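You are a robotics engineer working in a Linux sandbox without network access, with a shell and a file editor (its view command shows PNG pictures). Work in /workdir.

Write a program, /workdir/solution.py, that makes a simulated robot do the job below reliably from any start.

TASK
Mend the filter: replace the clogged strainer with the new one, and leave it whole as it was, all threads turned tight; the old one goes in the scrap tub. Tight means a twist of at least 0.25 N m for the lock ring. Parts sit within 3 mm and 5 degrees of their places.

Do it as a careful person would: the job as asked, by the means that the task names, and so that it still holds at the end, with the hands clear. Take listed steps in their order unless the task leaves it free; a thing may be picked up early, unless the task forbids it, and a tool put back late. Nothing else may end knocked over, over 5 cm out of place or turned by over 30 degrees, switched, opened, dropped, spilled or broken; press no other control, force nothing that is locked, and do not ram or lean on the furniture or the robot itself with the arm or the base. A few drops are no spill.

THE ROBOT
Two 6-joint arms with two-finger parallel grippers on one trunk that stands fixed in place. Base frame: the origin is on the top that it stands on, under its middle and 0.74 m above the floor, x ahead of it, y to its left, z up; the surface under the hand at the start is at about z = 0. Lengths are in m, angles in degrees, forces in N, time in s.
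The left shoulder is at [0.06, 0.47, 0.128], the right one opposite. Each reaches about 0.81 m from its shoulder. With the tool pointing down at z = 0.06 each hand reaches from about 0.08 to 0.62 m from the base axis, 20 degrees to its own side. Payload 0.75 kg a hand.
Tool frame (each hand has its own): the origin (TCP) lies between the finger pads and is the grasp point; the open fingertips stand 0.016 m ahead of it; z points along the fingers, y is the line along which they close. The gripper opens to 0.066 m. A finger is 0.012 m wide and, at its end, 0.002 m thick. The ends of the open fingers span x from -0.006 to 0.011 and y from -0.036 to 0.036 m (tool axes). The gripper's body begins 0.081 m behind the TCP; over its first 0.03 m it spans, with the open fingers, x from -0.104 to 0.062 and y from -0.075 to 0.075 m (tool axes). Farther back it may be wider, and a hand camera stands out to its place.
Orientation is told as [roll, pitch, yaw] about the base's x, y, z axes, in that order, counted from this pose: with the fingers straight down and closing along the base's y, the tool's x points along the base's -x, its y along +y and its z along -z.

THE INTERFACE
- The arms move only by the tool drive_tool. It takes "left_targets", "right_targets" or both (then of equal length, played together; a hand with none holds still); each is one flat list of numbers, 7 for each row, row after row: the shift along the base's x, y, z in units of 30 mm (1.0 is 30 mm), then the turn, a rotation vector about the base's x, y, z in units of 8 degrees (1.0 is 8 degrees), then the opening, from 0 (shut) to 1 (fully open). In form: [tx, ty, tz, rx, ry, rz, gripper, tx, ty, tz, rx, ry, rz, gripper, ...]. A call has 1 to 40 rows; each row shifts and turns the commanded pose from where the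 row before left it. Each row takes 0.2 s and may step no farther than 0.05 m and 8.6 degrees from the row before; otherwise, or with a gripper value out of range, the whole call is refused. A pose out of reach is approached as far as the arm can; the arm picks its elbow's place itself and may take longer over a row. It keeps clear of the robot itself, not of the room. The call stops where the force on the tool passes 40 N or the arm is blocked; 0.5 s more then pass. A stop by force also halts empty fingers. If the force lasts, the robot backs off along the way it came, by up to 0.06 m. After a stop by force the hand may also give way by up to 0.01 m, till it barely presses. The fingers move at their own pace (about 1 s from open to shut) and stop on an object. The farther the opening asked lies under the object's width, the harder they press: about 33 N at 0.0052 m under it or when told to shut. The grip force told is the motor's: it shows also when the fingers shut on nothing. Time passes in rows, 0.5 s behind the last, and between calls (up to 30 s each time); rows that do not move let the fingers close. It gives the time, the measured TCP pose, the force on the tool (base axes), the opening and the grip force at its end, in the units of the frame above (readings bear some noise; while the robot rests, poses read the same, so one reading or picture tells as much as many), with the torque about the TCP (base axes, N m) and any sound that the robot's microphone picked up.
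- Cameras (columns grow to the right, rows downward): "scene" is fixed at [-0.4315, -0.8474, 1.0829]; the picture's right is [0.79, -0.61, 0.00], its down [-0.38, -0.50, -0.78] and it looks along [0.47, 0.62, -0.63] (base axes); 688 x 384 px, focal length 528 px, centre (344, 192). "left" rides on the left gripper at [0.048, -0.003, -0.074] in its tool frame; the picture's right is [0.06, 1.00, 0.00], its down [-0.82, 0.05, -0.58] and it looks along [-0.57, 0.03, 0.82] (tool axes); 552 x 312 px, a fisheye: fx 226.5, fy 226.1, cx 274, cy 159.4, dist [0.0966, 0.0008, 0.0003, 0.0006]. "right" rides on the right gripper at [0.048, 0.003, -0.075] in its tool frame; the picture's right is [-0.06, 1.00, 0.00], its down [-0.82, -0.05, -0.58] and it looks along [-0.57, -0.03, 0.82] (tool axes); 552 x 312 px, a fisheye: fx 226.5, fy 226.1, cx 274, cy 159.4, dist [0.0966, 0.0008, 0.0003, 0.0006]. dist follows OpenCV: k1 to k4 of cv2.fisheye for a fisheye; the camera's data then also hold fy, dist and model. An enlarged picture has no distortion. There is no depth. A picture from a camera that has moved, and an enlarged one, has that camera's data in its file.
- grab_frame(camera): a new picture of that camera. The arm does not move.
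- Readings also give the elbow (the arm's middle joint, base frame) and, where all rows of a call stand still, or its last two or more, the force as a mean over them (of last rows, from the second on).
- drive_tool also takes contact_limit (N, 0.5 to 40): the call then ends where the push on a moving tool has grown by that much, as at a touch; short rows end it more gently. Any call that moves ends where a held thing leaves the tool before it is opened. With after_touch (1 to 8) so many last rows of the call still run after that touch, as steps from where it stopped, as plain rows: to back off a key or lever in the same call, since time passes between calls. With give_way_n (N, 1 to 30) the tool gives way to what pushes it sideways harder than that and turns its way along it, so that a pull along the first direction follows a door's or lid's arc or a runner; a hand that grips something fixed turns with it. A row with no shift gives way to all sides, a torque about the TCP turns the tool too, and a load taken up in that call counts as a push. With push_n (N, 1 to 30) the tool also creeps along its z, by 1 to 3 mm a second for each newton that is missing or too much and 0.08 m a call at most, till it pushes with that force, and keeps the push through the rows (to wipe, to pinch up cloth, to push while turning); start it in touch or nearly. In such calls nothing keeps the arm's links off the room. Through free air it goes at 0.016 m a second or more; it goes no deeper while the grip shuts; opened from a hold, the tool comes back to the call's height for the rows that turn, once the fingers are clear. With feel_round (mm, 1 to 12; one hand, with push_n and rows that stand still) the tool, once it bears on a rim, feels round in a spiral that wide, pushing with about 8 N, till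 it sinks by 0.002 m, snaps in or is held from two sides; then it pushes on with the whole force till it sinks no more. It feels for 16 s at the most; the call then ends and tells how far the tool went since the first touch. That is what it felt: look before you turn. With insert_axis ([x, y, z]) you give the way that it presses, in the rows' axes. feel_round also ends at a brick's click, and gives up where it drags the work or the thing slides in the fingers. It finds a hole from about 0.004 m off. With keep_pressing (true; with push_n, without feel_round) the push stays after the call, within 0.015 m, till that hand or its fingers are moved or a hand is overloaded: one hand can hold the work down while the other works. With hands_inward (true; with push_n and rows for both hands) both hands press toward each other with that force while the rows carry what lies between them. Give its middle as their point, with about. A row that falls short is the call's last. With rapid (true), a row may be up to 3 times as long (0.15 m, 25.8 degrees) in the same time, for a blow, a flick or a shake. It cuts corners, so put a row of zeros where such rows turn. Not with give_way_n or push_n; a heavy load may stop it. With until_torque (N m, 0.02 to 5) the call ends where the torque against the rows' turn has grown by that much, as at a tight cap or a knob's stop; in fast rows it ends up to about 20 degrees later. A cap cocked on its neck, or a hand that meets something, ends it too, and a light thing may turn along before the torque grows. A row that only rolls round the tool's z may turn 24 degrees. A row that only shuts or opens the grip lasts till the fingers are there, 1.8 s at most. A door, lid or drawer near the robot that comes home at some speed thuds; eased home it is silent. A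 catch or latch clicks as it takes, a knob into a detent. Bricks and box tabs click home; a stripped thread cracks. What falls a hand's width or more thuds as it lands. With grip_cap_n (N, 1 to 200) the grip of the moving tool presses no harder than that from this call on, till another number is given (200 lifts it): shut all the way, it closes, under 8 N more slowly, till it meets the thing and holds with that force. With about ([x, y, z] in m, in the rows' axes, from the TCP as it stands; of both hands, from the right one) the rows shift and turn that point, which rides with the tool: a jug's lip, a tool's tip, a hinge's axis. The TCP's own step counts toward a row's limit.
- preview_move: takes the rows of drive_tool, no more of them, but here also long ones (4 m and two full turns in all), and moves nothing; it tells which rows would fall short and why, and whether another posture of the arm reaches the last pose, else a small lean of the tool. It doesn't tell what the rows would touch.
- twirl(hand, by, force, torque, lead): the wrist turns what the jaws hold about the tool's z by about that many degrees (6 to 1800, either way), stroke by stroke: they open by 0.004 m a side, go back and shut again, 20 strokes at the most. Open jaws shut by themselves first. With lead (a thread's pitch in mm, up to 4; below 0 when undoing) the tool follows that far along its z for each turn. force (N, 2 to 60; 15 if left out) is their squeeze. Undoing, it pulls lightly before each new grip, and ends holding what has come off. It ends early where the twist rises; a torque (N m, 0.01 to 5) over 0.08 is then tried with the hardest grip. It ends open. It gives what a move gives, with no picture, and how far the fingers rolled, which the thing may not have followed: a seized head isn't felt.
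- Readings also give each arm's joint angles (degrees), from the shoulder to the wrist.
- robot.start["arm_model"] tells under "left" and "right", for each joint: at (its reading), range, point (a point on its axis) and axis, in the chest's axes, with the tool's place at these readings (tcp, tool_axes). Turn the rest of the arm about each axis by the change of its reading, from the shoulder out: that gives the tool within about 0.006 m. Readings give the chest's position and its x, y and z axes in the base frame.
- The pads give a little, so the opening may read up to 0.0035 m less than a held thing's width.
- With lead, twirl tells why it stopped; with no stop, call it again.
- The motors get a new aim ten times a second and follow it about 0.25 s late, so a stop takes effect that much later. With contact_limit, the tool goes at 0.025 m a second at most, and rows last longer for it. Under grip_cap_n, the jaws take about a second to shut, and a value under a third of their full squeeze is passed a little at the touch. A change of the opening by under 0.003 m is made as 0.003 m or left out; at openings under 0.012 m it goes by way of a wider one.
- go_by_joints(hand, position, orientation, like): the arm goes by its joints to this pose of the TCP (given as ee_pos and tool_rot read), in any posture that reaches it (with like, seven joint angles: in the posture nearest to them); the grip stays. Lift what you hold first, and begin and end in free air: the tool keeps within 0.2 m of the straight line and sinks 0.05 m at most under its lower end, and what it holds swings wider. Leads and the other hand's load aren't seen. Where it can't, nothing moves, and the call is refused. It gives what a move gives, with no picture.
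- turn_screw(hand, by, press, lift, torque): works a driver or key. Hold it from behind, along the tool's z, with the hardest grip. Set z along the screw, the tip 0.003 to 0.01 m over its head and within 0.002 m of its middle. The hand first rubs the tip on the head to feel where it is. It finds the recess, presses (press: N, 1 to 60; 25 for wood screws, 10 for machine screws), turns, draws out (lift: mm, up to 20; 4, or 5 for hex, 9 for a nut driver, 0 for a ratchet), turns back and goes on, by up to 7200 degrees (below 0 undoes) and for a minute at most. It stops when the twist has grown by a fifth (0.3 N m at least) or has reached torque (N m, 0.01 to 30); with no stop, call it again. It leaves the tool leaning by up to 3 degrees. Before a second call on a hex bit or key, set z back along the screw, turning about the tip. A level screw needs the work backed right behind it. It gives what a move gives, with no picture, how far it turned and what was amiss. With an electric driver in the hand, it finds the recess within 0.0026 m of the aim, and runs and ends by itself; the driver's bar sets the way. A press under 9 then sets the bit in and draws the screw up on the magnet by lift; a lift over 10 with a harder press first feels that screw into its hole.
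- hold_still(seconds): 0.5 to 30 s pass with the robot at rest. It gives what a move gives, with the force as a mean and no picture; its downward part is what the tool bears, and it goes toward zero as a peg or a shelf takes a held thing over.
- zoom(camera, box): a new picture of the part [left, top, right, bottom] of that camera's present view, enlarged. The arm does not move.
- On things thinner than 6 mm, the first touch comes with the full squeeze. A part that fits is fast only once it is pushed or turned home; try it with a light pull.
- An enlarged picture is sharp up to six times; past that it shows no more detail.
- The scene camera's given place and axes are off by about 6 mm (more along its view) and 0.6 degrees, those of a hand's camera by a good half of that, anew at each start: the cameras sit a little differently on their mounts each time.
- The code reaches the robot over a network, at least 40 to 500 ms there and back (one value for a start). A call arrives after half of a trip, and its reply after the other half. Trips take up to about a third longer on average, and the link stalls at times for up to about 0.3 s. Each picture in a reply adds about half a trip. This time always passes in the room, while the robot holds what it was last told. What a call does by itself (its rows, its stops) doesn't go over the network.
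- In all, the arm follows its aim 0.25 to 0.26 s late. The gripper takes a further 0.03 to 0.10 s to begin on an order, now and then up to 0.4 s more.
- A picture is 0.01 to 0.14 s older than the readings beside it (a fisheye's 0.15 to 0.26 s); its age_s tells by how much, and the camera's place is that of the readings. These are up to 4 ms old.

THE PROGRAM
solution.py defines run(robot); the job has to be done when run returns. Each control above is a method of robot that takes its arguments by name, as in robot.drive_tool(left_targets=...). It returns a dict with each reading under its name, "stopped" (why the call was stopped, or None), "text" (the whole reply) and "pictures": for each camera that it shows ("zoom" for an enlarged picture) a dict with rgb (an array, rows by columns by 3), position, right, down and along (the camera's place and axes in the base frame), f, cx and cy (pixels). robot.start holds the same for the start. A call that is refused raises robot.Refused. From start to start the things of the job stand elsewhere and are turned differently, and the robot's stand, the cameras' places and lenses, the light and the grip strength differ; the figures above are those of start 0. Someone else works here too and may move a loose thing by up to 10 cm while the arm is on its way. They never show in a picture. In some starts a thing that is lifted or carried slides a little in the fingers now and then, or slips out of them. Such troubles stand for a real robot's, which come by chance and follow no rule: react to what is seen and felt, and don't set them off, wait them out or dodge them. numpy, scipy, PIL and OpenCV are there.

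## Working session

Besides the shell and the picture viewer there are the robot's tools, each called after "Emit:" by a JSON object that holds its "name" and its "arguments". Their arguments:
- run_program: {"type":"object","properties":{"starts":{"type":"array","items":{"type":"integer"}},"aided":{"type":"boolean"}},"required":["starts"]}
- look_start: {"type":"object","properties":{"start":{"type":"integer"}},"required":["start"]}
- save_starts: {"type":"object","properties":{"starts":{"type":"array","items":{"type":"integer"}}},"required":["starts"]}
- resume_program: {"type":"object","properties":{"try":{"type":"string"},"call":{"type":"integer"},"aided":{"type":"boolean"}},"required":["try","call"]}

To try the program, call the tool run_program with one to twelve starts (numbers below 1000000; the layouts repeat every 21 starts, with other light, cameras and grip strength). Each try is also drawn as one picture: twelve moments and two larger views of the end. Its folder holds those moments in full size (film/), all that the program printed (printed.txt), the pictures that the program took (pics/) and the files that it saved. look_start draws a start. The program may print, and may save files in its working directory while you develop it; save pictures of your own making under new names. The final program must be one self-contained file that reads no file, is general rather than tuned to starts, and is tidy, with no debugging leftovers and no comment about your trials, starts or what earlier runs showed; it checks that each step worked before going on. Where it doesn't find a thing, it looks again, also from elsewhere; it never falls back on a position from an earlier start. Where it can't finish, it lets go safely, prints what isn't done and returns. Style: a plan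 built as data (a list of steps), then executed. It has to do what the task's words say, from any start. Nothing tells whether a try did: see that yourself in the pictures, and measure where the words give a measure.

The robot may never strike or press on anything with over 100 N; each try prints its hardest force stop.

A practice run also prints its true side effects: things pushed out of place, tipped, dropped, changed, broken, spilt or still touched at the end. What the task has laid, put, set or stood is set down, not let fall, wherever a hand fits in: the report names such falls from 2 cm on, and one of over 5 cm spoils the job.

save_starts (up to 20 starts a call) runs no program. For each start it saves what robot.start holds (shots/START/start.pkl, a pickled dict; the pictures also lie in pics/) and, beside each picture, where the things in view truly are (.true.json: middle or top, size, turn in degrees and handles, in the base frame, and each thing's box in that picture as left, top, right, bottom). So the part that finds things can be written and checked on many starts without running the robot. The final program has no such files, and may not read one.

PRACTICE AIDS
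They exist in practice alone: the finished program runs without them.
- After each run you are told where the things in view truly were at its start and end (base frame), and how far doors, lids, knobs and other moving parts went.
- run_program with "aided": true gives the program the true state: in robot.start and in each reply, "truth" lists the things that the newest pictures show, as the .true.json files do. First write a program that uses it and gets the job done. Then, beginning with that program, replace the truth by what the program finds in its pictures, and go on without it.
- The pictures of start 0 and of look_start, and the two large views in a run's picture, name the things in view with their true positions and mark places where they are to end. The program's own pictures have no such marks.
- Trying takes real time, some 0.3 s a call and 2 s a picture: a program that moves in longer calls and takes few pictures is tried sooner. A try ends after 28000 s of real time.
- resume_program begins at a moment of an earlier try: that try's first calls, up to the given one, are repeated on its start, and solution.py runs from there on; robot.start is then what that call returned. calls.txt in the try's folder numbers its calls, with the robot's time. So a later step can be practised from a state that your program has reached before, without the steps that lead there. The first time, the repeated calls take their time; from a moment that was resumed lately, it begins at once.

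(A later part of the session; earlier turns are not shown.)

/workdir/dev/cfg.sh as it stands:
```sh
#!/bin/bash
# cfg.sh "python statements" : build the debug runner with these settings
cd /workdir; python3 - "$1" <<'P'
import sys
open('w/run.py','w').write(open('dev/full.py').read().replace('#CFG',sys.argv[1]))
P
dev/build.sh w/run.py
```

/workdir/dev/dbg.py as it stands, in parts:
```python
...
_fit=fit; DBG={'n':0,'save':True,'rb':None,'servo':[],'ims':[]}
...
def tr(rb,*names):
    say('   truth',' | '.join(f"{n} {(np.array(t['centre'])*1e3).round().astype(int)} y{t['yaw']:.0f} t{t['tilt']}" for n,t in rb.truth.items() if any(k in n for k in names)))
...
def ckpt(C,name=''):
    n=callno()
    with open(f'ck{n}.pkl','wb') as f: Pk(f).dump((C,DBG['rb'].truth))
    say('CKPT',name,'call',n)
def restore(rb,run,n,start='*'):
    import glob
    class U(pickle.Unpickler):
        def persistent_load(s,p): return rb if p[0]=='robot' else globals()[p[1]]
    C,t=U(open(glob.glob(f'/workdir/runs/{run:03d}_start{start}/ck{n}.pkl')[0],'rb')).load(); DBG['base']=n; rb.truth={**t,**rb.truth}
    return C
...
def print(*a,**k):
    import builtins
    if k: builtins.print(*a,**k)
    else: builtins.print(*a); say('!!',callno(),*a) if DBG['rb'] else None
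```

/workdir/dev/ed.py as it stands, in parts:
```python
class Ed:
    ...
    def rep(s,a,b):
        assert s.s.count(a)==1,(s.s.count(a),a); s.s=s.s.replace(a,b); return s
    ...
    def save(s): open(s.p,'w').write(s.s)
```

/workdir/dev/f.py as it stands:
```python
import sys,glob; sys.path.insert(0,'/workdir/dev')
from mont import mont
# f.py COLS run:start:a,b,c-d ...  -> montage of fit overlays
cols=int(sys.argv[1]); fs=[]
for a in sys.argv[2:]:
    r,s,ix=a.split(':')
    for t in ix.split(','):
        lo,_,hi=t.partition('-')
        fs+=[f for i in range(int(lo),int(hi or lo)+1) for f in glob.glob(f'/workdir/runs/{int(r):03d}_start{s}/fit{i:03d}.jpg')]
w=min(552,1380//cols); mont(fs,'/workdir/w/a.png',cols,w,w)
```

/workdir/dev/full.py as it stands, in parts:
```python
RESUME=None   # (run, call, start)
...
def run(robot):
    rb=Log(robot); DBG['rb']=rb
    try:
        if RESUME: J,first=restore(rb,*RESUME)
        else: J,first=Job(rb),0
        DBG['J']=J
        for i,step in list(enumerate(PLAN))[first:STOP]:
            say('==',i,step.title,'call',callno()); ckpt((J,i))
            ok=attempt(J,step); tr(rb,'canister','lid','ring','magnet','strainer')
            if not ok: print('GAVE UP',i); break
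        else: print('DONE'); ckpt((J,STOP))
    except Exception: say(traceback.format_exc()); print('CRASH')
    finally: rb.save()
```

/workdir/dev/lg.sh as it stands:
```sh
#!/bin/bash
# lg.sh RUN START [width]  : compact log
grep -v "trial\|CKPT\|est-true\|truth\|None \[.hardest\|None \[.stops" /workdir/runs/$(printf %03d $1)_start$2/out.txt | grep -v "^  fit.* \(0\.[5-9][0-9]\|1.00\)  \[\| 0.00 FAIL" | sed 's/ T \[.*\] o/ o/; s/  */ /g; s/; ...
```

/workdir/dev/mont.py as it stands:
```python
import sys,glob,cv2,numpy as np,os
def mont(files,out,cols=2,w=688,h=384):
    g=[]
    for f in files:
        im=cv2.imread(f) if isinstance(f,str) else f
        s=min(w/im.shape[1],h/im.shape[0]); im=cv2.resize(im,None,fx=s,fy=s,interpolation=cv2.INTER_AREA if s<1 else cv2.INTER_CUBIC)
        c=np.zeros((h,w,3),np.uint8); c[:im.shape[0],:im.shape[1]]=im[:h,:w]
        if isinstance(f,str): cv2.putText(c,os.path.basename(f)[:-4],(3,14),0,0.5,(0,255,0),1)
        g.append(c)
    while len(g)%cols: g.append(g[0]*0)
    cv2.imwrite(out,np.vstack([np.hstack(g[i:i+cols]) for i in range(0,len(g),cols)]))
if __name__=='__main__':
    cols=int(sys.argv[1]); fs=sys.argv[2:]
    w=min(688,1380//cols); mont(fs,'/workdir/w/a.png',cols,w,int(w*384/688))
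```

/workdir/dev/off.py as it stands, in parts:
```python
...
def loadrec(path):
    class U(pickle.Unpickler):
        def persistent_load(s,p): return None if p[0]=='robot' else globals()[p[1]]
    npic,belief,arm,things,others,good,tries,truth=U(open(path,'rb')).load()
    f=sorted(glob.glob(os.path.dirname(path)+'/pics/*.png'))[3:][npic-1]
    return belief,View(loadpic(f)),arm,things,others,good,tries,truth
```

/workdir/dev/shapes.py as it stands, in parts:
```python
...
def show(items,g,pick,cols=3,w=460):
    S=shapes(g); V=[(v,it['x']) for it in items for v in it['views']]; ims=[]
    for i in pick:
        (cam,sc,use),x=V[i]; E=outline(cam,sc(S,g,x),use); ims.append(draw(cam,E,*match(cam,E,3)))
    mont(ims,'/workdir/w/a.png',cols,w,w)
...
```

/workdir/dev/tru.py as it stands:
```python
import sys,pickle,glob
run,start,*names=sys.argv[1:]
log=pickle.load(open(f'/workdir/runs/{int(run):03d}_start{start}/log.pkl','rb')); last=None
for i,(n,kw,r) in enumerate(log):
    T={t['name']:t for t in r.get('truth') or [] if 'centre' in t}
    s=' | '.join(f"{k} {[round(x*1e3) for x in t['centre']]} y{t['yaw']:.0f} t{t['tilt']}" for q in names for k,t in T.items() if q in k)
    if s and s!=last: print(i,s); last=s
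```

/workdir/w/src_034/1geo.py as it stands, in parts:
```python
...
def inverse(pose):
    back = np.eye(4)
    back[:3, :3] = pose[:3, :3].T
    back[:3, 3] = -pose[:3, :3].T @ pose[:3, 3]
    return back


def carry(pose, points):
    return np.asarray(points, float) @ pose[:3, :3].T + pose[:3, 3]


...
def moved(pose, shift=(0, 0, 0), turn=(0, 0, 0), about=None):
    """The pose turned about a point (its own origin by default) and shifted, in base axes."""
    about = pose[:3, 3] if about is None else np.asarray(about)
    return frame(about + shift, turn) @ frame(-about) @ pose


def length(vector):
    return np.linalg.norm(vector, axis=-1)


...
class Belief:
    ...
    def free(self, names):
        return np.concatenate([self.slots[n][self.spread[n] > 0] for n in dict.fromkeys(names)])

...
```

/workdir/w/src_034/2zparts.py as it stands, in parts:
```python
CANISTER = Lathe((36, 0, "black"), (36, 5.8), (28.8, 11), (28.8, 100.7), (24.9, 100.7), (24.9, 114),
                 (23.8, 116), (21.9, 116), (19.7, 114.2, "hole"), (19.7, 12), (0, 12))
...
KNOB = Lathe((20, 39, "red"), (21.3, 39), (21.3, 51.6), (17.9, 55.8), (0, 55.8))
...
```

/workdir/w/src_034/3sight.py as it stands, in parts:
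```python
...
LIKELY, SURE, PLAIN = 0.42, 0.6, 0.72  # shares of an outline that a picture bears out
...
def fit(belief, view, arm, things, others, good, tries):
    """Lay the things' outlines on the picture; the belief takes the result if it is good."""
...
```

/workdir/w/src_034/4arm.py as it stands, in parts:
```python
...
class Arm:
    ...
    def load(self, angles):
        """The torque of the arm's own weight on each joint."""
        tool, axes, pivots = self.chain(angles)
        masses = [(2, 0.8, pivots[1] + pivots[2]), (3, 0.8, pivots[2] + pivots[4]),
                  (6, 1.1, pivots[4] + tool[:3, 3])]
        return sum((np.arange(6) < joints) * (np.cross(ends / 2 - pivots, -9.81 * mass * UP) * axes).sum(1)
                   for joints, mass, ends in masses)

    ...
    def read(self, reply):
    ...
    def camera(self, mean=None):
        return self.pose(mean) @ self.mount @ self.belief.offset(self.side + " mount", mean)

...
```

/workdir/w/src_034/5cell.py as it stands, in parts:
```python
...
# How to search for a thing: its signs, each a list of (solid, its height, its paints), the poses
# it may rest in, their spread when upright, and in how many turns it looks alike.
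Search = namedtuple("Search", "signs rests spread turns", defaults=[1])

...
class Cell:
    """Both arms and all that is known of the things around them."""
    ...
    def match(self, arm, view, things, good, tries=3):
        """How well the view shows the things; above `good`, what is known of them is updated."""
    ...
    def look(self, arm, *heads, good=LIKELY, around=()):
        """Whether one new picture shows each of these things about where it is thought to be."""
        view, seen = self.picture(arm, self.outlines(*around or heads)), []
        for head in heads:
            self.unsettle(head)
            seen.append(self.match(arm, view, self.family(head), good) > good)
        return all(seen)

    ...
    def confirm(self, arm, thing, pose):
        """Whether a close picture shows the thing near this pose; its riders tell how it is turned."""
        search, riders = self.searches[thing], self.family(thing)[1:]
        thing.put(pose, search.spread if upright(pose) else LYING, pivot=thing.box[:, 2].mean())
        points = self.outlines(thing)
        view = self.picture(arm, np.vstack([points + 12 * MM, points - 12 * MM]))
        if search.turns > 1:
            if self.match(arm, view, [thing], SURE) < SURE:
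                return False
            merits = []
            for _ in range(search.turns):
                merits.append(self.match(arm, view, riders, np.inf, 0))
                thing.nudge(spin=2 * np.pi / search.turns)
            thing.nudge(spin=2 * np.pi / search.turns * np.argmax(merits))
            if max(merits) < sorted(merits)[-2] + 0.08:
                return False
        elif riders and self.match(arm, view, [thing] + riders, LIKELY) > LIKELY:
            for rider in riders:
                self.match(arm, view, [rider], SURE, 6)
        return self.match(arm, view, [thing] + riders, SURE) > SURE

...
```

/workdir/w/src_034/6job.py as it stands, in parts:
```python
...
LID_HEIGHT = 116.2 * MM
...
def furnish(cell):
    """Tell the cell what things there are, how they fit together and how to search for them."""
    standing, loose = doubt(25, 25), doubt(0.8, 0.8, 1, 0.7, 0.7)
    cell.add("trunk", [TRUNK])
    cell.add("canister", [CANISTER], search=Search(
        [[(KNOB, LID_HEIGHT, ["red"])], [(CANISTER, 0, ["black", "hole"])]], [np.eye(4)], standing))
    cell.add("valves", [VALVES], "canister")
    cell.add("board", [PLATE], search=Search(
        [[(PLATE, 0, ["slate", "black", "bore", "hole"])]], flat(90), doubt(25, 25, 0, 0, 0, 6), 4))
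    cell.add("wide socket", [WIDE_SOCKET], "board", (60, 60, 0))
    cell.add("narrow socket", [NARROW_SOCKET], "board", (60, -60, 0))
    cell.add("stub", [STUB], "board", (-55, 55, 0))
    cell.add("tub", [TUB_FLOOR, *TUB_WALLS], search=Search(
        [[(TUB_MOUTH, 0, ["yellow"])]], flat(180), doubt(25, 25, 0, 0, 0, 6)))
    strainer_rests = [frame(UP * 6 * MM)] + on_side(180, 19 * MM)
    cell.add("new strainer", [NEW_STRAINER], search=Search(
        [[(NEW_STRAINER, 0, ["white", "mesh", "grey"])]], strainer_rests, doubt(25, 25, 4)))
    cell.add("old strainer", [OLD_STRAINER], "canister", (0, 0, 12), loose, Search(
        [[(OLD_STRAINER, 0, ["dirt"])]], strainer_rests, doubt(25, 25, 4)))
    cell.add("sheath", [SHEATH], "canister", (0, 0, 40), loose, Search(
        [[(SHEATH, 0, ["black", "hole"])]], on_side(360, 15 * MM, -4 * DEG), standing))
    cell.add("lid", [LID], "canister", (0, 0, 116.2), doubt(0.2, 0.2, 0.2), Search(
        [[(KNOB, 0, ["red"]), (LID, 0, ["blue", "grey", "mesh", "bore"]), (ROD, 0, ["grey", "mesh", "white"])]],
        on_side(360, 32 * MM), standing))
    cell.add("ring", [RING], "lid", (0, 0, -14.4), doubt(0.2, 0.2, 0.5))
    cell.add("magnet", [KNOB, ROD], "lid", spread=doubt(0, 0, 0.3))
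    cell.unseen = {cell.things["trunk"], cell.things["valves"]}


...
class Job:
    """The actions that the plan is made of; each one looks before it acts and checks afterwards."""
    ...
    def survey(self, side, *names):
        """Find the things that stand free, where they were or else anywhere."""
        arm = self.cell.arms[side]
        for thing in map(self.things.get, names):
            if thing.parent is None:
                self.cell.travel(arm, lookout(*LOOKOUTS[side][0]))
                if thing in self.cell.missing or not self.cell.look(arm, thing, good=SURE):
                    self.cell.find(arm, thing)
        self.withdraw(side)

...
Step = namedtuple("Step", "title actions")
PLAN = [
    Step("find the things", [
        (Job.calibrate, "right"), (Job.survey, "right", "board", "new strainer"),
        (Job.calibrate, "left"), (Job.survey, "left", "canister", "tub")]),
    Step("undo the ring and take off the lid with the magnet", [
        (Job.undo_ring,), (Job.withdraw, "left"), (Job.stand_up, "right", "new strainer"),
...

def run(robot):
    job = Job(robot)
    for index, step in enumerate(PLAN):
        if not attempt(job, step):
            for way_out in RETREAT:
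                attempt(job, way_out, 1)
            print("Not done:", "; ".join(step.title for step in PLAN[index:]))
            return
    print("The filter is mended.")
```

```bash
cd /workdir; cp -r src w/src_034; for s in 49 30 31 34 35 57; do echo "== $s"; awk '/== 7/,0' runs/034_start$s/out.txt | grep "gripped\|turned\|ring height\|#\|!!" | sed 's/ left p.* T / T /; s/  */ /g' | tail -9 | cut -c1-120; done
```

```text
== 49
[458] turned -5.2 rose -0.0 twist -0.02 R -0.11 T [-0.35 -0.01 0.08] o 59.2
[459] turned -5.4 rose -0.0 twist -0.01 R -0.12 T [-0.33 -0.09 0.09] o 59.2
[460] turned -5.4 rose -0.0 twist 0.00 R -0.14 T [-0.64 -0.02 0.1 ] o 59.2
[461] turned -5.4 rose -0.0 twist 0.01 R -0.08 T [-0.41 0.11 0.11] o 59.2
[462] turned -4.9 rose -0.0 twist 0.29 R -0.36 T [-0.11 0.08 0.39] o 59.2
[463] turned -1.1 rose -0.0 twist 0.33 R -0.41 T [-0.48 -0.02 0.43] o 59.2
[464] turned -0.9 rose 0.1 twist 0.43 R -0.45 T [-0.57 0. 0.53] o 59.2
ring height 102.05781022730307
!! 479 DONE
== 30
[479] gripped, ring 102.0 T [ 0. 0.08 -0.04] o 58.7
[480] turned -5.8 rose 0.0 twist 0.02 R -0.1 T [0.15 0.22 0.1 ] o 58.7
[481] turned -5.8 rose 0.0 twist -0.04 R 0.0 T [-0.1 -0.33 0.04] o 58.7
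[482] turned -5.7 rose -0.1 twist 0.02 R -0.03 T [-0.09 -0.11 0.1 ] o 58.7
[483] turned -4.9 rose 0.0 twist 0.24 R -0.29 T [-0.03 -0.04 0.32] o 58.7
[484] turned -1.2 rose 0.0 twist 0.30 R -0.3 T [-0.16 -0.23 0.38] o 58.7
[485] turned -1.2 rose -0.0 twist 0.38 R -0.41 T [-0.14 -0.17 0.46] o 58.7
ring height 101.9019137185346
!! 501 DONE
== 31
[472] turned -5.5 rose -0.1 twist 0.02 R -0.09 T [-0.71 -0.27 0.09] o 57.9
[473] turned -5.3 rose 0.2 twist -0.01 R -0.08 T [-0.77 -0.27 0.05] o 57.9
[474] turned -5.3 rose -0.0 twist -0.01 R -0.1 T [-0.47 -0.14 0.06] o 57.9
[475] turned -5.2 rose -0.0 twist 0.17 R -0.27 T [-0.32 0.02 0.24] o 57.9
[476] turned -1.2 rose -0.1 twist 0.26 R -0.36 T [-0.32 0.06 0.32] o 57.9
[477] turned -1.1 rose -0.0 twist 0.32 R -0.43 T [-0.23 0.13 0.38] o 57.9
[478] turned -0.9 rose -0.2 twist 0.40 R -0.39 T [-0.75 -0.03 0.46] o 57.9
ring height 101.96948534425393
!! 493 DONE
== 34
[489] turned -5.5 rose -0.1 twist -0.02 R 0.0 T [-0.01 -0.05 0.06] o 58.9
[490] turned -5.6 rose -0.1 twist -0.03 R 0.03 T [-0.08 -0.14 0.05] o 58.9
[491] turned -5.1 rose 0.1 twist 0.11 R -0.19 T [-0.11 -0.05 0.19] o 58.9
[492] turned -1.4 rose -0.1 twist 0.23 R -0.28 T [-0.38 -0.22 0.31] o 58.9
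[493] turned -1.3 rose -0.0 twist 0.29 R -0.37 T [ 0.13 -0.03 0.37] o 58.9
[494] turned -1.2 rose 0.0 twist 0.32 R -0.42 T [-0.29 -0.22 0.41] o 58.9
[495] turned -1.0 rose 0.2 twist 0.42 R -0.46 T [-0.4 -0.32 0.5 ] o 58.9
ring height 102.00936720963239
!! 510 DONE
== 35
[466] turned -5.8 rose -0.0 twist -0.02 R 0.02 T [0.17 0.12 0.09] o 58.5
[467] turned -5.7 rose -0.1 twist 0.02 R -0.06 T [-0.04 0.07 0.13] o 58.5
[468] turned -5.6 rose -0.0 twist -0.04 R -0.05 T [-0.12 0.11 0.07] o 58.5
[469] turned -5.6 rose -0.0 twist -0.03 R -0.02 T [-0.04 -0.03 0.08] o 58.5
[470] turned -5.6 rose -0.4 twist -0.01 R -0.01 T [-0.08 -0.01 0.1 ] o 58.5
[471] turned -5.1 rose -0.1 twist 0.31 R -0.35 T [-0.07 -0.17 0.42] o 58.5
[472] turned -1.1 rose -0.1 twist 0.37 R -0.38 T [ 0.02 -0.26 0.48] o 58.5
ring height 102.3141158881661
!! 487 DONE
== 57
[476] turned -5.6 rose -0.2 twist 0.13 R -0.16 T [-0.42 -0.26 0.23] o 58.5
[477] turned -1.4 rose 0.1 twist 0.18 R -0.27 T [-0.33 -0.24 0.28] o 58.5
[478] turned -1.3 rose -0.0 twist 0.23 R -0.28 T [-0.25 -0.17 0.33] o 58.4
[479] turned -1.2 rose 0.2 twist 0.27 R -0.33 T [-0.27 -0.17 0.37] o 58.3
[480] turned -1.2 rose -0.0 twist 0.26 R -0.36 T [-0.42 -0.24 0.36] o 58.3
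[481] turned -1.1 rose 0.1 twist 0.34 R -0.39 T [-0.37 -0.23 0.44] o 58.2
[482] turned -1.0 rose 0.2 twist 0.41 R -0.44 T [-0.39 -0.25 0.51] o 58.2
ring height 102.33436008344142
!! 497 DONE
```

```bash
cd /workdir; cat > w/mv.py <<'E'
import pickle,glob,numpy as np,sys
for r in sorted(glob.glob('/workdir/runs/0[23][0-9]_*')):
    if int(r.split('/')[-1][:3]) not in map(int,sys.argv[1:]): continue
    try: log=pickle.load(open(r+'/log.pkl','rb'))
    except: continue
    last={}; out=[]
    for i,(n,kw,d) in enumerate(log):
        for t in d.get('truth') or []:
            if 'centre' in t:
                c=np.array(t['centre']); k=t['name']
                if k in last and np.hypot(*(c-last[k])[:2])>.012 and abs(c[2]-last[k][2])<.003 and (c[2]<.075 or 'lid' in k and c[2]<.1): out.append(f"{i}:{k} {(last[k]*1e3).round()}->{(c*1e3).round()}")
                last[k]=c
    print(r.split('/')[-1],out)
E
python3 w/mv.py 20 21 25 26 28 32 34 | cut -c1-250
```

```text
020_start0 []
020_start12 []
020_start5 []
021_start0 []
021_start12 []
021_start5 []
025_start12 []
025_start5 []
026_start12 ['519:filter canister [184.  79.  58.]->[201.  74.  58.]', '519:strainer [184.  78.  72.]->[201.  73.  72.]']
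026_start5 []
028_start1 []
028_start18 []
028_start2 []
028_start3 []
032_start25 []
032_start27 []
032_start28 []
032_start29 []
034_start30 []
034_start31 []
034_start34 []
034_start35 []
034_start49 []
034_start57 []
```

```bash
cd /workdir; python3 dev/tru.py 26 12 'filter canister' | tail -12; dev/lg.sh 26 12 | tail -22 | cut -c1-130
```

```text
69 filter canister [187, 80, 58] y-86 t0
84 filter canister [187, 80, 58] y-87 t0
99 filter canister [186, 81, 58] y-87 t0
156 filter canister [185, 77, 58] y-86 t0
451 filter canister [185, 77, 58] y-87 t0
459 filter canister [184, 77, 58] y-87 t0
495 filter canister [183, 77, 58] y-87 t0
517 filter canister [184, 79, 58] y-92 t0
519 filter canister [201, 74, 58] y-92 t1
520 filter canister [200, 74, 58] y-92 t0
523 filter canister [203, 68, 58] y-86 t0
527 filter canister [207, 71, 58] y-82 t0
left_ee_pos: [0.1716, 0.0846, 0.1219]
left_tool_rot: [1.9, 2.5, -15.9]
left_force: [-0.8, 1.8, -0.3]
left_ft_torque: [-0.39, -0.03, -0.01]
left_opening: 0.0258
left_finger_force: 29.0
left_joint angles: [73.3, 12.7, 0.0, 93.9, 1.2, 76.3, 57.0]
left_elbow: [0.096, 0.351, 0.4081]
right_ee_pos: [0.1855, 0.0714, 0.0905]
right_tool_rot: [-2.7, -86.8, 77.9]
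right_force: [-0.6, -3.3, 1.5]
right_ft_torque: [-0.01, 0.0, -0.06]
right_opening: 0.0558
right_finger_force: 28.5
right_joint angles: [77.9, 29.9, 0.0, 118.9, 3.4, -55.6, -2.0]
right_elbow: [0.1019, -0.2728, 0.3581]
left joints allow a turn about the tool's z of: [230.0, -110.0]
chest position: [0.0001, -0.0001, 0.1278]
chest axes: [[1.0, 0.0, 0.0], [0.0, 1.0, 0.0], [0.0, 0.0, 1.0]]
stopped in row 26 (left hand): the torque grew by the amount asked
== 8 clear the hands call 523
!! 530 DONE
```

```bash
cd /workdir; cat > w/sl.py <<'E'
import pickle,glob,numpy as np,sys
for r in sorted(glob.glob('/workdir/runs/0[23][0-9]_*')):
    try: log=pickle.load(open(r+'/log.pkl','rb'))
    except: continue
    for i,(n,kw,d) in enumerate(log):
        if d.get('stopped') and 'left the tool' in d['stopped']:
            side='left' if '(left' in d['stopped'] else 'right'
            j=max(k for k in range(i) if 'grip_cap_n' in log[k][1]) if any('grip_cap_n' in log[k][1] for k in range(i)) else 0
            p=max(k for k in range(i) if side+'_ee_pos' in log[k][2])
            print(r.split('/')[-1],i,'grip at',j,'t',log[j][2]['time_s'],log[p][2]['time_s'],d['time_s'],'z',log[j][2][side+'_ee_pos'][2],log[p][2][side+'_ee_pos'][2],d[side+'_ee_pos'][2],'rows',len(kw[side+'_targets'])//7,d['stopped'][:18],'open',d[side+'_opening'],d[side+'_finger_force'])
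E
python3 w/sl.py; dev/lg.sh 32 29 | grep -B3 -A8 "left the tool" | head -20 | cut -c1-140; python3 dev/tru.py 32 29 clogged | head -12
```

```text
020_start0 210 grip at 175 t 341.8 385.7 388.7 z 0.1559 0.1523 0.152 rows 1 stopped in row 1 ( open 0.0231 12.3
021_start0 149 grip at 148 t 275.2 275.2 279.1 z 0.1308 0.1308 0.1393 rows 18 stopped in row 15  open 0.0 25.9
021_start12 110 grip at 109 t 245.8 245.8 250.2 z 0.1311 0.1311 0.1389 rows 28 stopped in row 16  open 0.0 20.3
021_start12 370 grip at 308 t 589.6 697.6 703.0 z 0.027 0.2974 0.2846 rows 31 stopped in row 20  open 0.0 13.4
021_start5 103 grip at 102 t 214.3 214.3 219.0 z 0.1358 0.1358 0.1439 rows 28 stopped in row 19  open 0.0 25.2
026_start12 210 grip at 195 t 353.4 371.6 374.1 z 0.1569 0.177 0.1623 rows 3 stopped in row 3 ( open 0.0078 0.1
026_start12 360 grip at 359 t 577.6 577.6 579.8 z 0.1338 0.1338 0.1855 rows 6 stopped in row 5 ( open 0.0 9.5
028_start2 251 grip at 250 t 487.1 487.1 489.5 z 0.1351 0.1351 0.1873 rows 6 stopped in row 6 ( open 0.0003 0.0
032_start29 223 grip at 221 t 361.8 361.8 364.1 z 0.1305 0.1305 0.1837 rows 11 stopped in row 5 ( open 0.0 11.9
[202] release [-0.6 -0.4 0.4] right p [ 424.5 -197.4 124.9] F [0.2 0. 1.4] o 23.4
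== 3 lay the clogged strainer in the tub call 205
[220] reached left p [279.3 76.2 131.4] miss [-0.2 -0.1 0.3] [-0. 0.1 0.1] F [-1.2 2.8 1.3] o 55.0
 # 223 drive_tool stopped in row 5 (left hand): the held thing left the tool
!! 223 Trying to lay the clogged strainer in the tub: the left arm was stopped: stopped in row 5 (left hand): the held thing left the tool
 fit92 c236 L canister 0.52 FAIL [0. 0. 0.] [0. 0.] 0.4s
 fit94 c238 L canister 0.51 FAIL [0. 0. 0.] [0. 0.] 0.4s
 fit96 c241 L canister 0.51 FAIL [0. 0. 0.] [0. 0.] 0.5s
 fit97 c242 L canister 0.11 FAIL [0. 0. 0.] [0. 0.] 1.3s
 fit98 c242 L canister 0.11 FAIL [0. 0. 0.] [0. 0.] 1.1s
 fit99 c245 L canister 0.10 FAIL [0. 0. 0.] [0. 0.] 1.0s
 fit100 c245 L canister 0.10 FAIL [0. 0. 0.] [0. 0.] 1.0s
 fit102 c246 L canister 0.54 FAIL [0. 0. 0.] [0. 0.] 0.4s
152 clogged strainer [276, 67, 72] y-95 t0
184 clogged strainer [276, 67, 72] y-94 t0
223 clogged strainer [278, 68, 72] y-96 t0
303 clogged strainer [280, 68, 187] y-96 t1
305 clogged strainer [280, 99, 253] y-96 t7
306 clogged strainer [292, 144, 179] y-101 t35
308 clogged strainer [270, 305, 150] y162 t90
310 clogged strainer [271, 303, 139] y163 t90
312 clogged strainer [272, 305, 126] y162 t90
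315 clogged strainer [272, 303, 68] y162 t90
317 clogged strainer [273, 305, 39] y162 t90
319 clogged strainer [272, 305, 24] y162 t90
```

```bash
cd /workdir; sed -n '/fit92 /,/reached/p' runs/032_start29/out.txt | sed 's/  */ /g' | cut -c1-60 | paste - - | head -30; python3 dev/f.py 4 32:29:92,94,96,102
```

```text
 fit92 c236 L canister 0.52 FAIL [0. 0. 0.] [0. 0.] 0.4s	 fit93 c238 L canister 0.51 [-11.2 -1.6 -3.2] [-0.2 -0.1] 1.
 fit94 c238 L canister 0.51 FAIL [0. 0. 0.] [0. 0.] 0.4s	 fit95 c241 L canister 0.51 [-13.9 -1.4 -4.3] [-0.2 -0.2] 1.
 fit96 c241 L canister 0.51 FAIL [0. 0. 0.] [0. 0.] 0.5s	 fit97 c242 L canister 0.11 FAIL [0. 0. 0.] [0. 0.] 1.3s
 fit98 c242 L canister 0.11 FAIL [0. 0. 0.] [0. 0.] 1.1s	 fit99 c245 L canister 0.10 FAIL [0. 0. 0.] [0. 0.] 1.0s
 fit100 c245 L canister 0.10 FAIL [0. 0. 0.] [0. 0.] 1.0s	 fit101 c246 L canister 0.55 [ 9.2 -8.3 2.4] [-0.1 -0. ] 0.9
 fit102 c246 L canister 0.54 FAIL [0. 0. 0.] [0. 0.] 0.4s	 fit103 c250 L canister 0.19 FAIL [0. 0. 0.] [0. 0.] 1.0s
 fit104 c250 L canister 0.19 FAIL [0. 0. 0.] [0. 0.] 0.8s	 fit105 c251 L canister 0.55 [ 16.1 -10.6 -0.1] [-0.2 -0. ] 
 fit106 c251 L canister 0.55 FAIL [0. 0. 0.] [0. 0.] 0.4s	 fit107 c257 L canister 0.43 [-9.4 -5.6 -0.5] [ 0.1 -0.2] 1.
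 fit108 c257 L canister 0.43 FAIL [0. 0. 0.] [0. 0.] 0.4s	 fit109 c261 L canister 0.13 FAIL [0. 0. 0.] [0. 0.] 1.1s
 fit110 c261 L canister 0.13 FAIL [0. 0. 0.] [0. 0.] 1.1s	 fit111 c262 L canister 0.17 FAIL [0. 0. 0.] [0. 0.] 1.1s
 fit112 c262 L canister 0.17 FAIL [0. 0. 0.] [0. 0.] 1.1s	 fit113 c268 R canister 0.15 FAIL [0. 0. 0.] [0. 0.] 1.1s
 fit114 c268 R canister 0.15 FAIL [0. 0. 0.] [0. 0.] 1.1s	 fit115 c271 R canister 0.64 [43.3 8.7 9.9] [-0.2 -0.2] 0.8s
 fit116 c271 R canister 0.65 [ 0.3 0. -0.1] [-0. -0.] 0.4s	 fit117 c273 L tub 1.00 [-0.5 0.8 -0.2] [-0. -0.1] 0.1s
 fit118 c276 R board 0.88 [0.2 0.6 0.6] [-0. 0.1] 0.4s	 fit119 c280 L old strainer 0.93 [0.8 0.8 0.5] [0. 0.1] 0.1s
 fit120 c284 R new strainer 0.92 [0.2 0.7 0.1] [-0.1 0. ] 0.	 fit121 c293 L canister 0.73 [-0.4 2.8 0.7] [-0.2 -0.1] 0.4s
 fit122 c293 L old strainer 0.95 [-0.1 0.2 0.1] [-0. 0.1] 0.	 fit123 c295 L canister 0.70 [ 0.1 -0.2 0. ] [-0. 0.] 0.4s
 fit124 c295 L old strainer 0.96 [-0.2 -0. 0.2] [0. 0.1] 0.1	 fit125 c300 L canister 0.69 [ 0. -0.2 -0.5] [-0. 0.] 0.4s
 fit126 c300 L old strainer 0.98 [-0.1 -0. 0. ] [0. 0.1] 0.1	[300] reached left p [281.1 77.2 132. ] miss [-0.2 0.8 0.6] 
```

View /workdir/w/a.png

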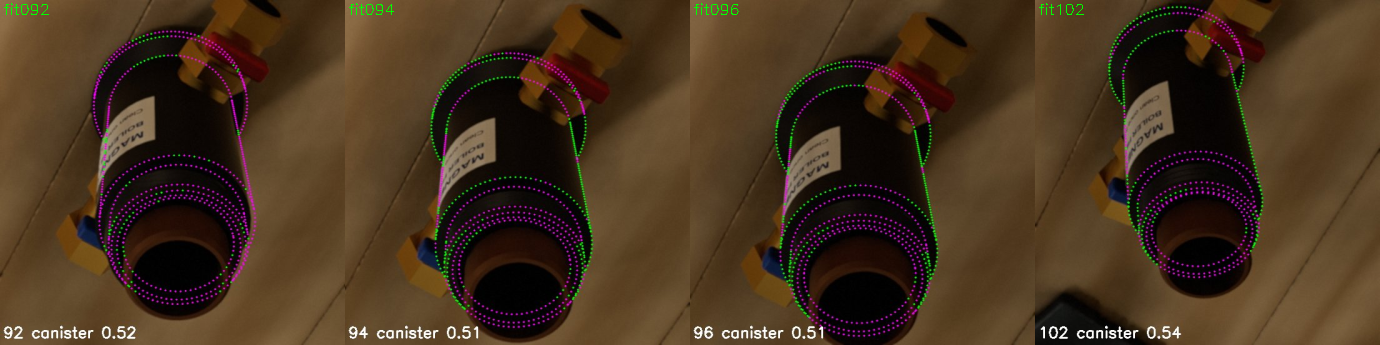

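```bash
cd /workdir/dev; python3 - <<'P'
from ed import Ed
e=Ed('5cell.py')
e.rep('''# it may rest in, their spread when upright, and in how many turns it looks alike.
Search = namedtuple("Search", "signs rests spread turns", defaults=[1])''','''# it may rest in, their spread when upright, in how many turns it looks alike, and how much of its
# outline must show.
Search = namedtuple("Search", "signs rests spread turns proof", defaults=[1, SURE])''')
e.rep("return self.match(arm, view, [thing] + riders, SURE) > SURE","return self.match(arm, view, [thing] + riders, search.proof) > search.proof")
e.save()
e=Ed('6job.py')
e.rep('''[[(KNOB, LID_HEIGHT, ["red"])], [(CANISTER, 0, ["black", "hole"])]], [np.eye(4)], standing))''','''[[(KNOB, LID_HEIGHT, ["red"])], [(CANISTER, 0, ["black", "hole"])]], [np.eye(4)], standing, proof=LIKELY))''')
e.rep('''                if thing in self.cell.missing or not self.cell.look(arm, thing, good=SURE):
''','''                proof = self.cell.searches[thing].proof
                if thing in self.cell.missing or not self.cell.look(arm, thing, good=proof):
''')
e.save()
s=open('full.py').read()
s=s.replace('''def run(robot):''','''_recover=Job.recover
def _r(self):
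    ckpt((self,DBG['step'],'recover'),'recover'); _recover(self); tr(DBG['rb'],'lid','ring','sheath','strainer','canister')
Job.recover=_r
def run(robot):''')
s=s.replace('''        if RESUME: J,first=restore(rb,*RESUME)
''','''        if RESUME:
            J,first,*again=restore(rb,*RESUME); C=Cell(rb); furnish(C)
            for t,q in C.searches.items(): J.cell.searches[J.things[t.name]]=q
            for n,t in C.things.items():
                if n in J.things: J.things[n].solids,J.things[n].box,J.things[n].cloud=t.solids,t.box,t.cloud
            if again: PLAN[first]=Step(PLAN[first].title,[(lambda j,once=[1]: once and once.pop() and _recover(j),)]+PLAN[first].actions)
''')
s=s.replace("ckpt((J,i))\n","ckpt((J,i)); DBG['step']=i\n")
open('full.py','w').write(s)
P
cd ..; cat dev/full.py | tail -22; dev/cfg.sh 'DROP={"lid":.5,"sheath":.55,"old strainer":.3,"new strainer":.5};STOP=7'
```

```text
_recover=Job.recover
def _r(self):
    ckpt((self,DBG['step'],'recover'),'recover'); _recover(self); tr(DBG['rb'],'lid','ring','sheath','strainer','canister')
Job.recover=_r
def run(robot):
    rb=Log(robot); DBG['rb']=rb
    try:
        if RESUME:
            J,first,*again=restore(rb,*RESUME); C=Cell(rb); furnish(C)
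            for t,q in C.searches.items(): J.cell.searches[J.things[t.name]]=q
            for n,t in C.things.items():
                if n in J.things: J.things[n].solids,J.things[n].box,J.things[n].cloud=t.solids,t.box,t.cloud
            if again: PLAN[first]=Step(PLAN[first].title,[(lambda j,once=[1]: once and once.pop() and _recover(j),)]+PLAN[first].actions)
        else: J,first=Job(rb),0
        DBG['J']=J
        for i,step in list(enumerate(PLAN))[first:STOP]:
            say('==',i,step.title,'call',callno()); ckpt((J,i)); DBG['step']=i
            ok=attempt(J,step); tr(rb,'canister','lid','ring','magnet','strainer')
            if not ok: print('GAVE UP',i); break
        else: print('DONE'); ckpt((J,STOP))
    except Exception: say(traceback.format_exc()); print('CRASH')
    finally: rb.save()
```

Emit:
{"name": "run_program", "arguments": {"starts": [32,38], "aided": true}}

```text
start 32: the program ran to its end; ended at 390 s after 218 calls; force stops 0; side effects: mf pot is still touched; picture: runs/035_start32/film.png
truly, at the start (base frame, m): filter canister middle [0.185, 0.019, 0.058], turned -100.0 degrees; strainer middle [0.244, -0.223, 0.069], turned -159.0 degrees; filter lid middle [0.185, 0.019, 0.136], turned -100.0 degrees; lock ring middle [0.185, 0.019, 0.112], turned -100.0 degrees; red magnet middle [0.185, 0.019, 0.111], turned -100.0 degrees; scrap tub top [0.169, 0.239, 0.004], turned -98.0 degrees; leaflet middle [0.438, 0.342, 0.133], turned -106.0 degrees; scrap tub middle [0.169, 0.239, 0.025], turned -98.0 degrees; service board middle [0.212, -0.242, 0.027], turned -91.0 degrees
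truly, at the end (base frame, m): filter canister middle [0.186, 0.021, 0.058], turned -100.0 degrees; strainer middle [0.244, -0.223, 0.069], turned -159.0 degrees; filter lid middle [0.186, 0.021, 0.136], turned -100.0 degrees; lock ring middle [0.186, 0.021, 0.112], turned -100.0 degrees; red magnet middle [0.186, 0.021, 0.111], turned -100.0 degrees; scrap tub top [0.169, 0.239, 0.004], turned -98.0 degrees; scrap tub middle [0.169, 0.239, 0.025], turned -98.0 degrees; service board middle [0.212, -0.242, 0.027], turned -91.0 degrees; leaflet middle [0.438, 0.342, 0.133], turned -106.0 degrees
Trying to undo the ring and take off the lid with the magnet: the canister is not where it was
Trying to undo the ring and take off the lid with the magnet: the canister is not where it was
Trying to undo the ring and take off the lid with the magnet: the canister is not where it was
Trying to undo the ring and take off the lid with the magnet: the canister is not where it was
Trying to undo the ring and take off the lid with the magnet: the canister is not where it was
GAVE UP 1

start 38: the program ran to its end; ended at 496 s after 293 calls; force stops 0; side effects: none; picture: runs/035_start38/film.png
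truly, at the start (base frame, m): filter canister middle [0.234, 0.041, 0.058], turned -96.0 degrees; strainer middle [0.213, -0.26, 0.069], turned 58.0 degrees; filter lid middle [0.234, 0.041, 0.136], turned -96.0 degrees; lock ring middle [0.234, 0.041, 0.112], turned -96.0 degrees; red magnet middle [0.234, 0.041, 0.111], turned -96.0 degrees; scrap tub top [0.21, 0.265, 0.004], turned -115.0 degrees; leaflet middle [0.448, 0.344, 0.133], turned -98.0 degrees; scrap tub middle [0.21, 0.265, 0.025], turned -115.0 degrees; service board middle [0.31, -0.255, 0.027], turned -92.0 degrees
truly, at the end (base frame, m): filter canister middle [0.226, 0.037, 0.058], turned -96.0 degrees; strainer middle [0.213, -0.26, 0.069], turned 58.0 degrees; magnet sheath middle [0.226, 0.036, 0.095], turned -95.0 degrees; filter lid middle [0.311, -0.166, 0.036], turned 128.0 degrees; lock ring middle [0.306, -0.169, 0.038], turned -60.0 degrees; red magnet middle [0.333, -0.155, 0.033], turned 128.0 degrees; clogged strainer middle [0.226, 0.036, 0.072], turned -96.0 degrees; scrap tub top [0.21, 0.265, 0.004], turned -115.0 degrees; service board middle [0.31, -0.255, 0.027], turned -92.0 degrees; scrap tub middle [0.21, 0.265, 0.025], turned -115.0 degrees; leaflet middle [0.448, 0.344, 0.133], turned -98.0 degrees
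Trying to undo the ring and take off the lid with the magnet: dropped on purpose
Trying to undo the ring and take off the lid with the magnet: the lid is not where it was
Trying to undo the ring and take off the lid with the magnet: the lid is not where it was
Trying to undo the ring and take off the lid with the magnet: the lid is not where it was
Trying to undo the ring and take off the lid with the magnet: the lid is not where it was
GAVE UP 1
```

```bash
cd /workdir; grep -v "CKPT\|truth" runs/035_start32/out.txt | sed 's/  */ /g' | cut -c1-130 | head -48
```

```text
== 0 find the things call 0
 fit1 c3 R finger 0.93 [0. 0. 0.] [0. 0.] 0.1s
 fit2 c6 R board 0.67 [-3.8 2.5 5.2] [-0.1 0.4] 0.5s
 fit3 c6 R wide socket 0.49 trial [0. 0. 0.] [0. 0.] 0.1s
 fit4 c6 R wide socket 0.21 trial [0. 0. 0.] [0. 0.] 0.1s
 fit5 c6 R wide socket 0.10 trial [0. 0. 0.] [0. 0.] 0.1s
 fit6 c6 R wide socket 0.08 trial [0. 0. 0.] [0. 0.] 0.1s
 fit7 c6 R board 0.88 [0.2 1.7 3.1] [4.7 0.1] 0.2s
 fit8 c9 R new strainer 0.92 [-8.5 6.9 -9.5] [ 0.5 -0.1] 0.4s
 fit9 c14 L finger 0.98 [0. 0. 0.] [0. 0.] 0.1s
 fit10 c17 L canister 0.52 [ -7. -10.9 -8.3] [ 2. -1.] 1.8s
 fit11 c17 L old strainer 0.00 FAIL [0. 0. 0.] [0. 0.] 0.1s
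 fit12 c17 L sheath 0.00 FAIL [0. 0. 0.] [0. 0.] 0.1s
 fit13 c17 L lid 0.75 [-0.1 -0. 0.1] [0. 0.] 0.1s
 fit14 c17 L ring 0.50 FAIL [0. 0. 0.] [0. 0.] 0.7s
 fit15 c17 L magnet 0.43 FAIL [0. 0. 0.] [0. 0.] 0.6s
 fit16 c17 L canister 0.50 [ 0. -0.1 0. ] [ 0. -0.] 1.7s
 fit17 c20 L tub 0.76 [-1.2 -5.7 -0.1] [ 0.1 -0. ] 0.2s
== 1 undo the ring and take off the lid with the magnet call 22
 fit18 c29 R canister 0.42 FAIL [0. 0. 0.] [0. 0.] 1.6s
 fit19 c30 R canister 0.50 FAIL [0. 0. 0.] [0. 0.] 1.8s
!! 30 Trying to undo the ring and take off the lid with the magnet: the canister is not where it was
 fit20 c42 L canister 0.44 [ 0.5 -0.1 -0.5] [ 0.2 -0.1] 1.7s
 fit21 c44 L tub 0.78 [-0.5 0.5 0.2] [ 0. -0.] 0.1s
 fit22 c48 R board 0.92 [ 1. -0.4 -0.2] [0.1 0.1] 0.2s
 fit23 c53 R new strainer 0.93 [-0.4 -1.6 0.3] [ 0.3 -0. ] 0.2s
 fit24 c62 R canister 0.32 FAIL [0. 0. 0.] [0. 0.] 1.8s
 fit25 c63 R canister 0.79 [-0.4 19. 26.3] [-1. -0.2] 1.0s
 fit26 c65 R canister 0.83 [-0.1 0.4 -0.1] [0. 0.] 0.5s
 fit27 c67 R canister 0.83 [-0.3 1.3 -0.2] [0.1 0. ] 0.6s
 fit28 c69 R canister 0.81 [-0. -0.3 0.5] [-0. -0.] 0.6s
[70] reached right p [180.6 17.5 85.6] miss [-0.1 0.6 -0.6] [-0.1 -0.1 -0.1] F [0.5 1.4 0.6] T [-0.01 0.02 0.01] o 66.0
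 fit29 c75 L canister 0.33 FAIL [0. 0. 0.] [0. 0.] 2.5s
 fit30 c76 L canister 0.29 FAIL [0. 0. 0.] [0. 0.] 2.8s
!! 76 Trying to undo the ring and take off the lid with the magnet: the canister is not where it was
 fit31 c91 L canister 0.46 [-13.6 -5.6 -5.4] [ 0.3 -0.4] 1.7s
 fit32 c93 L tub 0.62 [1.1 0.6 0.3] [-0.1 0.1] 0.3s
 fit33 c97 R board 0.93 [-0.1 0.1 0.1] [ 0. -0.] 0.2s
 fit34 c102 R new strainer 0.93 [ 0.2 -0.7 0.1] [0.1 0. ] 0.2s
 fit35 c111 R canister 0.88 [-0.9 3. 8.1] [-0.2 -0.1] 0.5s
 fit36 c113 R canister 0.87 [0.2 0.2 0.3] [-0. 0.] 0.5s
 fit37 c115 R canister 0.83 [-0.2 -0.1 -0. ] [-0. 0.] 0.5s
 fit38 c120 R canister 0.81 [-0.2 0.2 0.2] [0. 0.] 0.5s
[123] reached right p [183.4 13.9 86.5] miss [-1.3 0.7 0.2] [ 0.1 -0.3 0.4] F [-0.9 -1. 1.6] T [-0.06 0.09 -0.03] o 66.0
 fit39 c128 L canister 0.22 FAIL [0. 0. 0.] [0. 0.] 2.5s
 fit40 c129 L canister 0.30 FAIL [0. 0. 0.] [0. 0.] 2.8s
!! 129 Trying to undo the ring and take off the lid with the magnet: the canister is not where it was
 fit41 c143 L canister 0.43 [-0.8 -1. -0.5] [ 0.1 -0. ] 1.8s
```

```bash
cd /workdir; python3 dev/f.py 4 35:32:9,10,17,19,20,25,29,31
```

```text
(no output)
```

View /workdir/w/a.png

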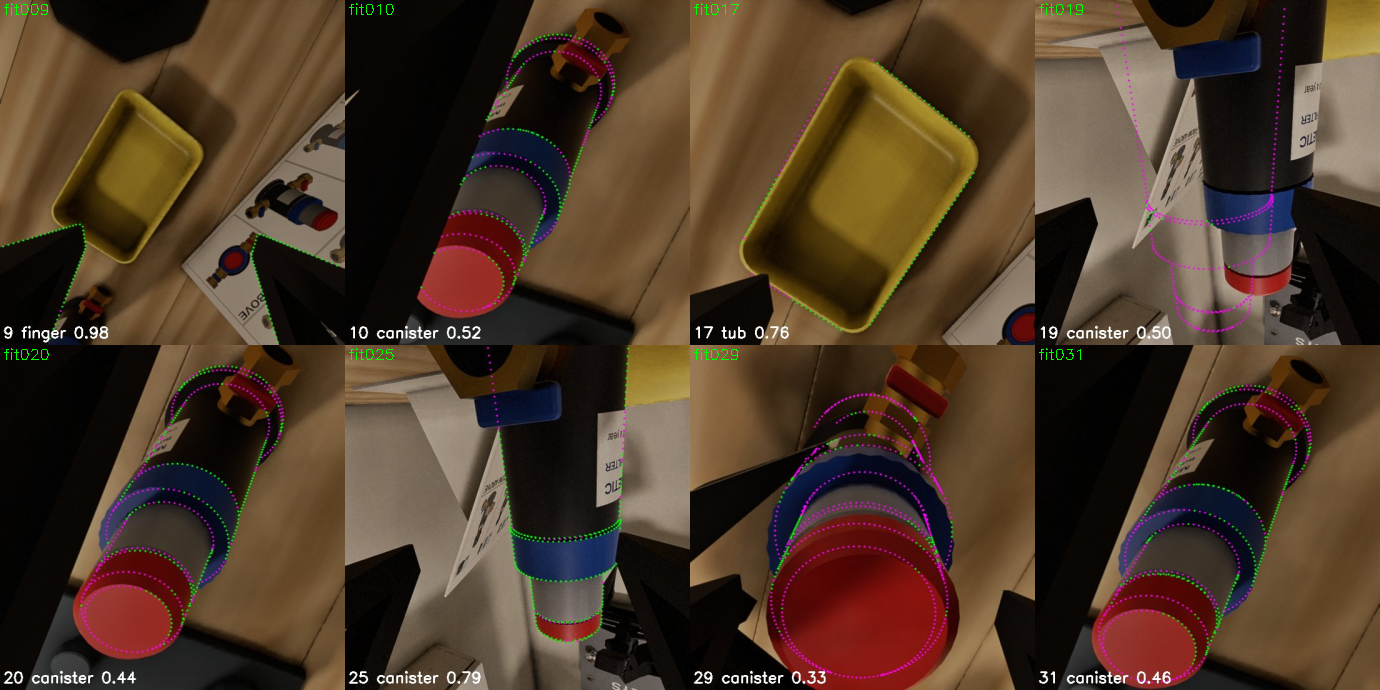

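```bash
cd /workdir; cat > w/f1.py <<'E'
exec(open('/workdir/dev/off.py').read())
import re,copy
# first sightings, with extra calibration error drawn from the prior
name,N=sys.argv[1],int(sys.argv[2]); res=[]
for run in sys.argv[3:]:
    text=open(f'/workdir/runs/{run}/out.txt').read()
    n=int(re.search(r'fit(\d+) c\d+ [LR] '+name+r' 0\.[4-9]',text).group(1))
    belief,view,arm,things,others,good,tries,truth=loadrec(f'/workdir/runs/{run}/rec{n:03d}.pkl')
    m0,c0=belief.mean.copy(),belief.cov.copy(); rng=np.random.default_rng(1); ms=[]; t=time.time()
    point=lambda: carry(inverse(arm.camera()),things[0].point(0.06))
    _fit(belief,view,arm,things,others,0.3,16); ref=point(); best=belief.mean.copy()
    for k in range(N):
        belief.cov=c0.copy(); belief.mean=m0.copy(); base=things[0].base.copy()
        if k:
            sl=belief.free([arm.side+' joints',arm.side+' give']); belief.mean[sl]=best[sl]+np.random.default_rng(k).multivariate_normal(np.zeros(len(sl)),c0[np.ix_(sl,sl)])*1.3
            cam=arm.camera(); ray=cam[:3,:3]@ref; p=cam[:3,3]+ray*(things[0].point(.06)[2]-cam[2,3])/ray[2]
            things[0].base=moved(base,p-things[0].point(.06)+np.r_[rng.normal(0,.008,2),0])
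        d0=length(point())-length(ref)
        m=_fit(belief,view,arm,things,others,0.3,tries); e=length(point()-ref)*1e3; ms.append(f'{m:.2f}'+(f'!({d0*1e3:.0f})' if e>5 else '')); res.append(e<5); things[0].base=base
    print(run,*ms,f'{(time.time()-t)/N:.1f}s')
print(name,sum(res),'of',len(res))
E
A="035_start32 035_start38 032_start25 032_start29 034_start49 034_start30"; B="034_start31 034_start34 034_start35 034_start57 032_start27 032_start28"
export OMP_NUM_THREADS=1 OPENBLAS_NUM_THREADS=1; python3 w/f1.py canister 10 $A > w/o1.txt 2>&1 & python3 w/f1.py canister 10 $B > w/o2.txt 2>&1; wait; cat w/o1.txt w/o2.txt
```

```text
035_start32 0.52!(11) 0.70 0.32!(-16) 0.43!(39) 0.25!(-2) 0.47 0.33!(13) 0.72 0.13!(-40) 0.62 2.7s
035_start38 0.80 0.80 0.80 0.22!(-35) 0.31!(-32) 0.80 0.26!(66) 0.80 0.81 0.58 1.7s
032_start25 0.72 0.74 0.72 0.28!(-40) 0.74 0.27 0.72 0.73 0.74 0.74 1.5s
032_start29 0.72 0.72 0.72 0.50!(-4) 0.72 0.72 0.71 0.72 0.21!(35) 0.72 2.0s
034_start49 0.84 0.84 0.29!(-22) 0.85 0.84 0.84 0.78 0.85 0.59!(-19) 0.84 1.2s
034_start30 0.77 0.78 0.28!(-7) 0.40!(44) 0.75 0.77 0.81 0.77 0.77 0.77 1.4s
canister 44 of 60
034_start31 0.81 0.80 0.55 0.24!(-46) 0.79 0.64 0.79 0.78 0.21!(-26) 0.75 2.0s
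034_start34 0.82 0.82 0.82 0.36!(12) 0.81 0.83 0.82 0.82 0.14!(-77) 0.83 1.3s
034_start35 0.81 0.80 0.81 0.28!(22) 0.79 0.80 0.26!(37) 0.80 0.79 0.79 1.5s
034_start57 0.76 0.75 0.25!(-16) 0.22!(-50) 0.74 0.76 0.74 0.75 0.73 0.76 1.6s
032_start27 0.78 0.77 0.75 0.77 0.22!(-42) 0.38 0.31!(70) 0.75 0.76 0.62 1.6s
032_start28 0.82 0.83 0.31!(13) 0.81 0.80 0.82 0.38!(34) 0.80 0.20!(-46) 0.82 1.3s
canister 47 of 60
```

```bash
cd /workdir; sed -i 's/m=_fit(belief,view,arm,things,others,0.3,tries)/m=_fit(belief,view,arm,things,others,0.3,int(os.environ.get("TR",tries)))/; s/0.3,16)/0.3,30)/' w/f1.py
A="035_start32 035_start38 032_start25 032_start29 034_start49 034_start30"; B="034_start31 034_start34 034_start35 034_start57 032_start27 032_start28"
export OMP_NUM_THREADS=1 OPENBLAS_NUM_THREADS=1 TR=14; python3 w/f1.py canister 10 $A > w/o1.txt 2>&1 & python3 w/f1.py canister 10 $B > w/o2.txt 2>&1; wait; cat w/o1.txt w/o2.txt
```

```text
035_start32 0.63 0.72 0.36!(-16) 0.54!(39) 0.25!(-2) 0.62 0.70 0.72 0.22!(-40) 0.68 8.1s
035_start38 0.80 0.80 0.80 0.33!(-35) 0.36!(-32) 0.80 0.30!(66) 0.80 0.81 0.58 4.2s
032_start25 0.72 0.74 0.72 0.34!(-40) 0.74 0.40 0.73 0.73 0.74 0.74 2.9s
032_start29 0.72 0.72 0.72 0.50!(-4) 0.72 0.72 0.72 0.72 0.21!(35) 0.72 6.0s
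034_start49 0.84 0.84 0.48 0.85 0.84 0.84 0.78 0.85 0.59!(-19) 0.84 2.7s
034_start30 0.77 0.78 0.75 0.69 0.75 0.77 0.81 0.77 0.77 0.77 2.8s
canister 49 of 60
034_start31 0.81 0.80 0.55 0.24!(-46) 0.79 0.75 0.79 0.78 0.24!(-26) 0.75 3.4s
034_start34 0.82 0.82 0.82 0.78 0.81 0.83 0.82 0.82 0.19!(-77) 0.83 2.3s
034_start35 0.81 0.80 0.81 0.35!(22) 0.79 0.80 0.33!(37) 0.80 0.79 0.79 2.6s
034_start57 0.76 0.75 0.31 0.25!(-50) 0.74 0.76 0.74 0.75 0.73 0.76 2.9s
032_start27 0.78 0.77 0.75 0.77 0.23!(-42) 0.76 0.31!(70) 0.75 0.76 0.77 3.1s
032_start28 0.82 0.83 0.77 0.81 0.80 0.82 0.81 0.80 0.24!(-46) 0.82 2.4s
canister 51 of 60
```

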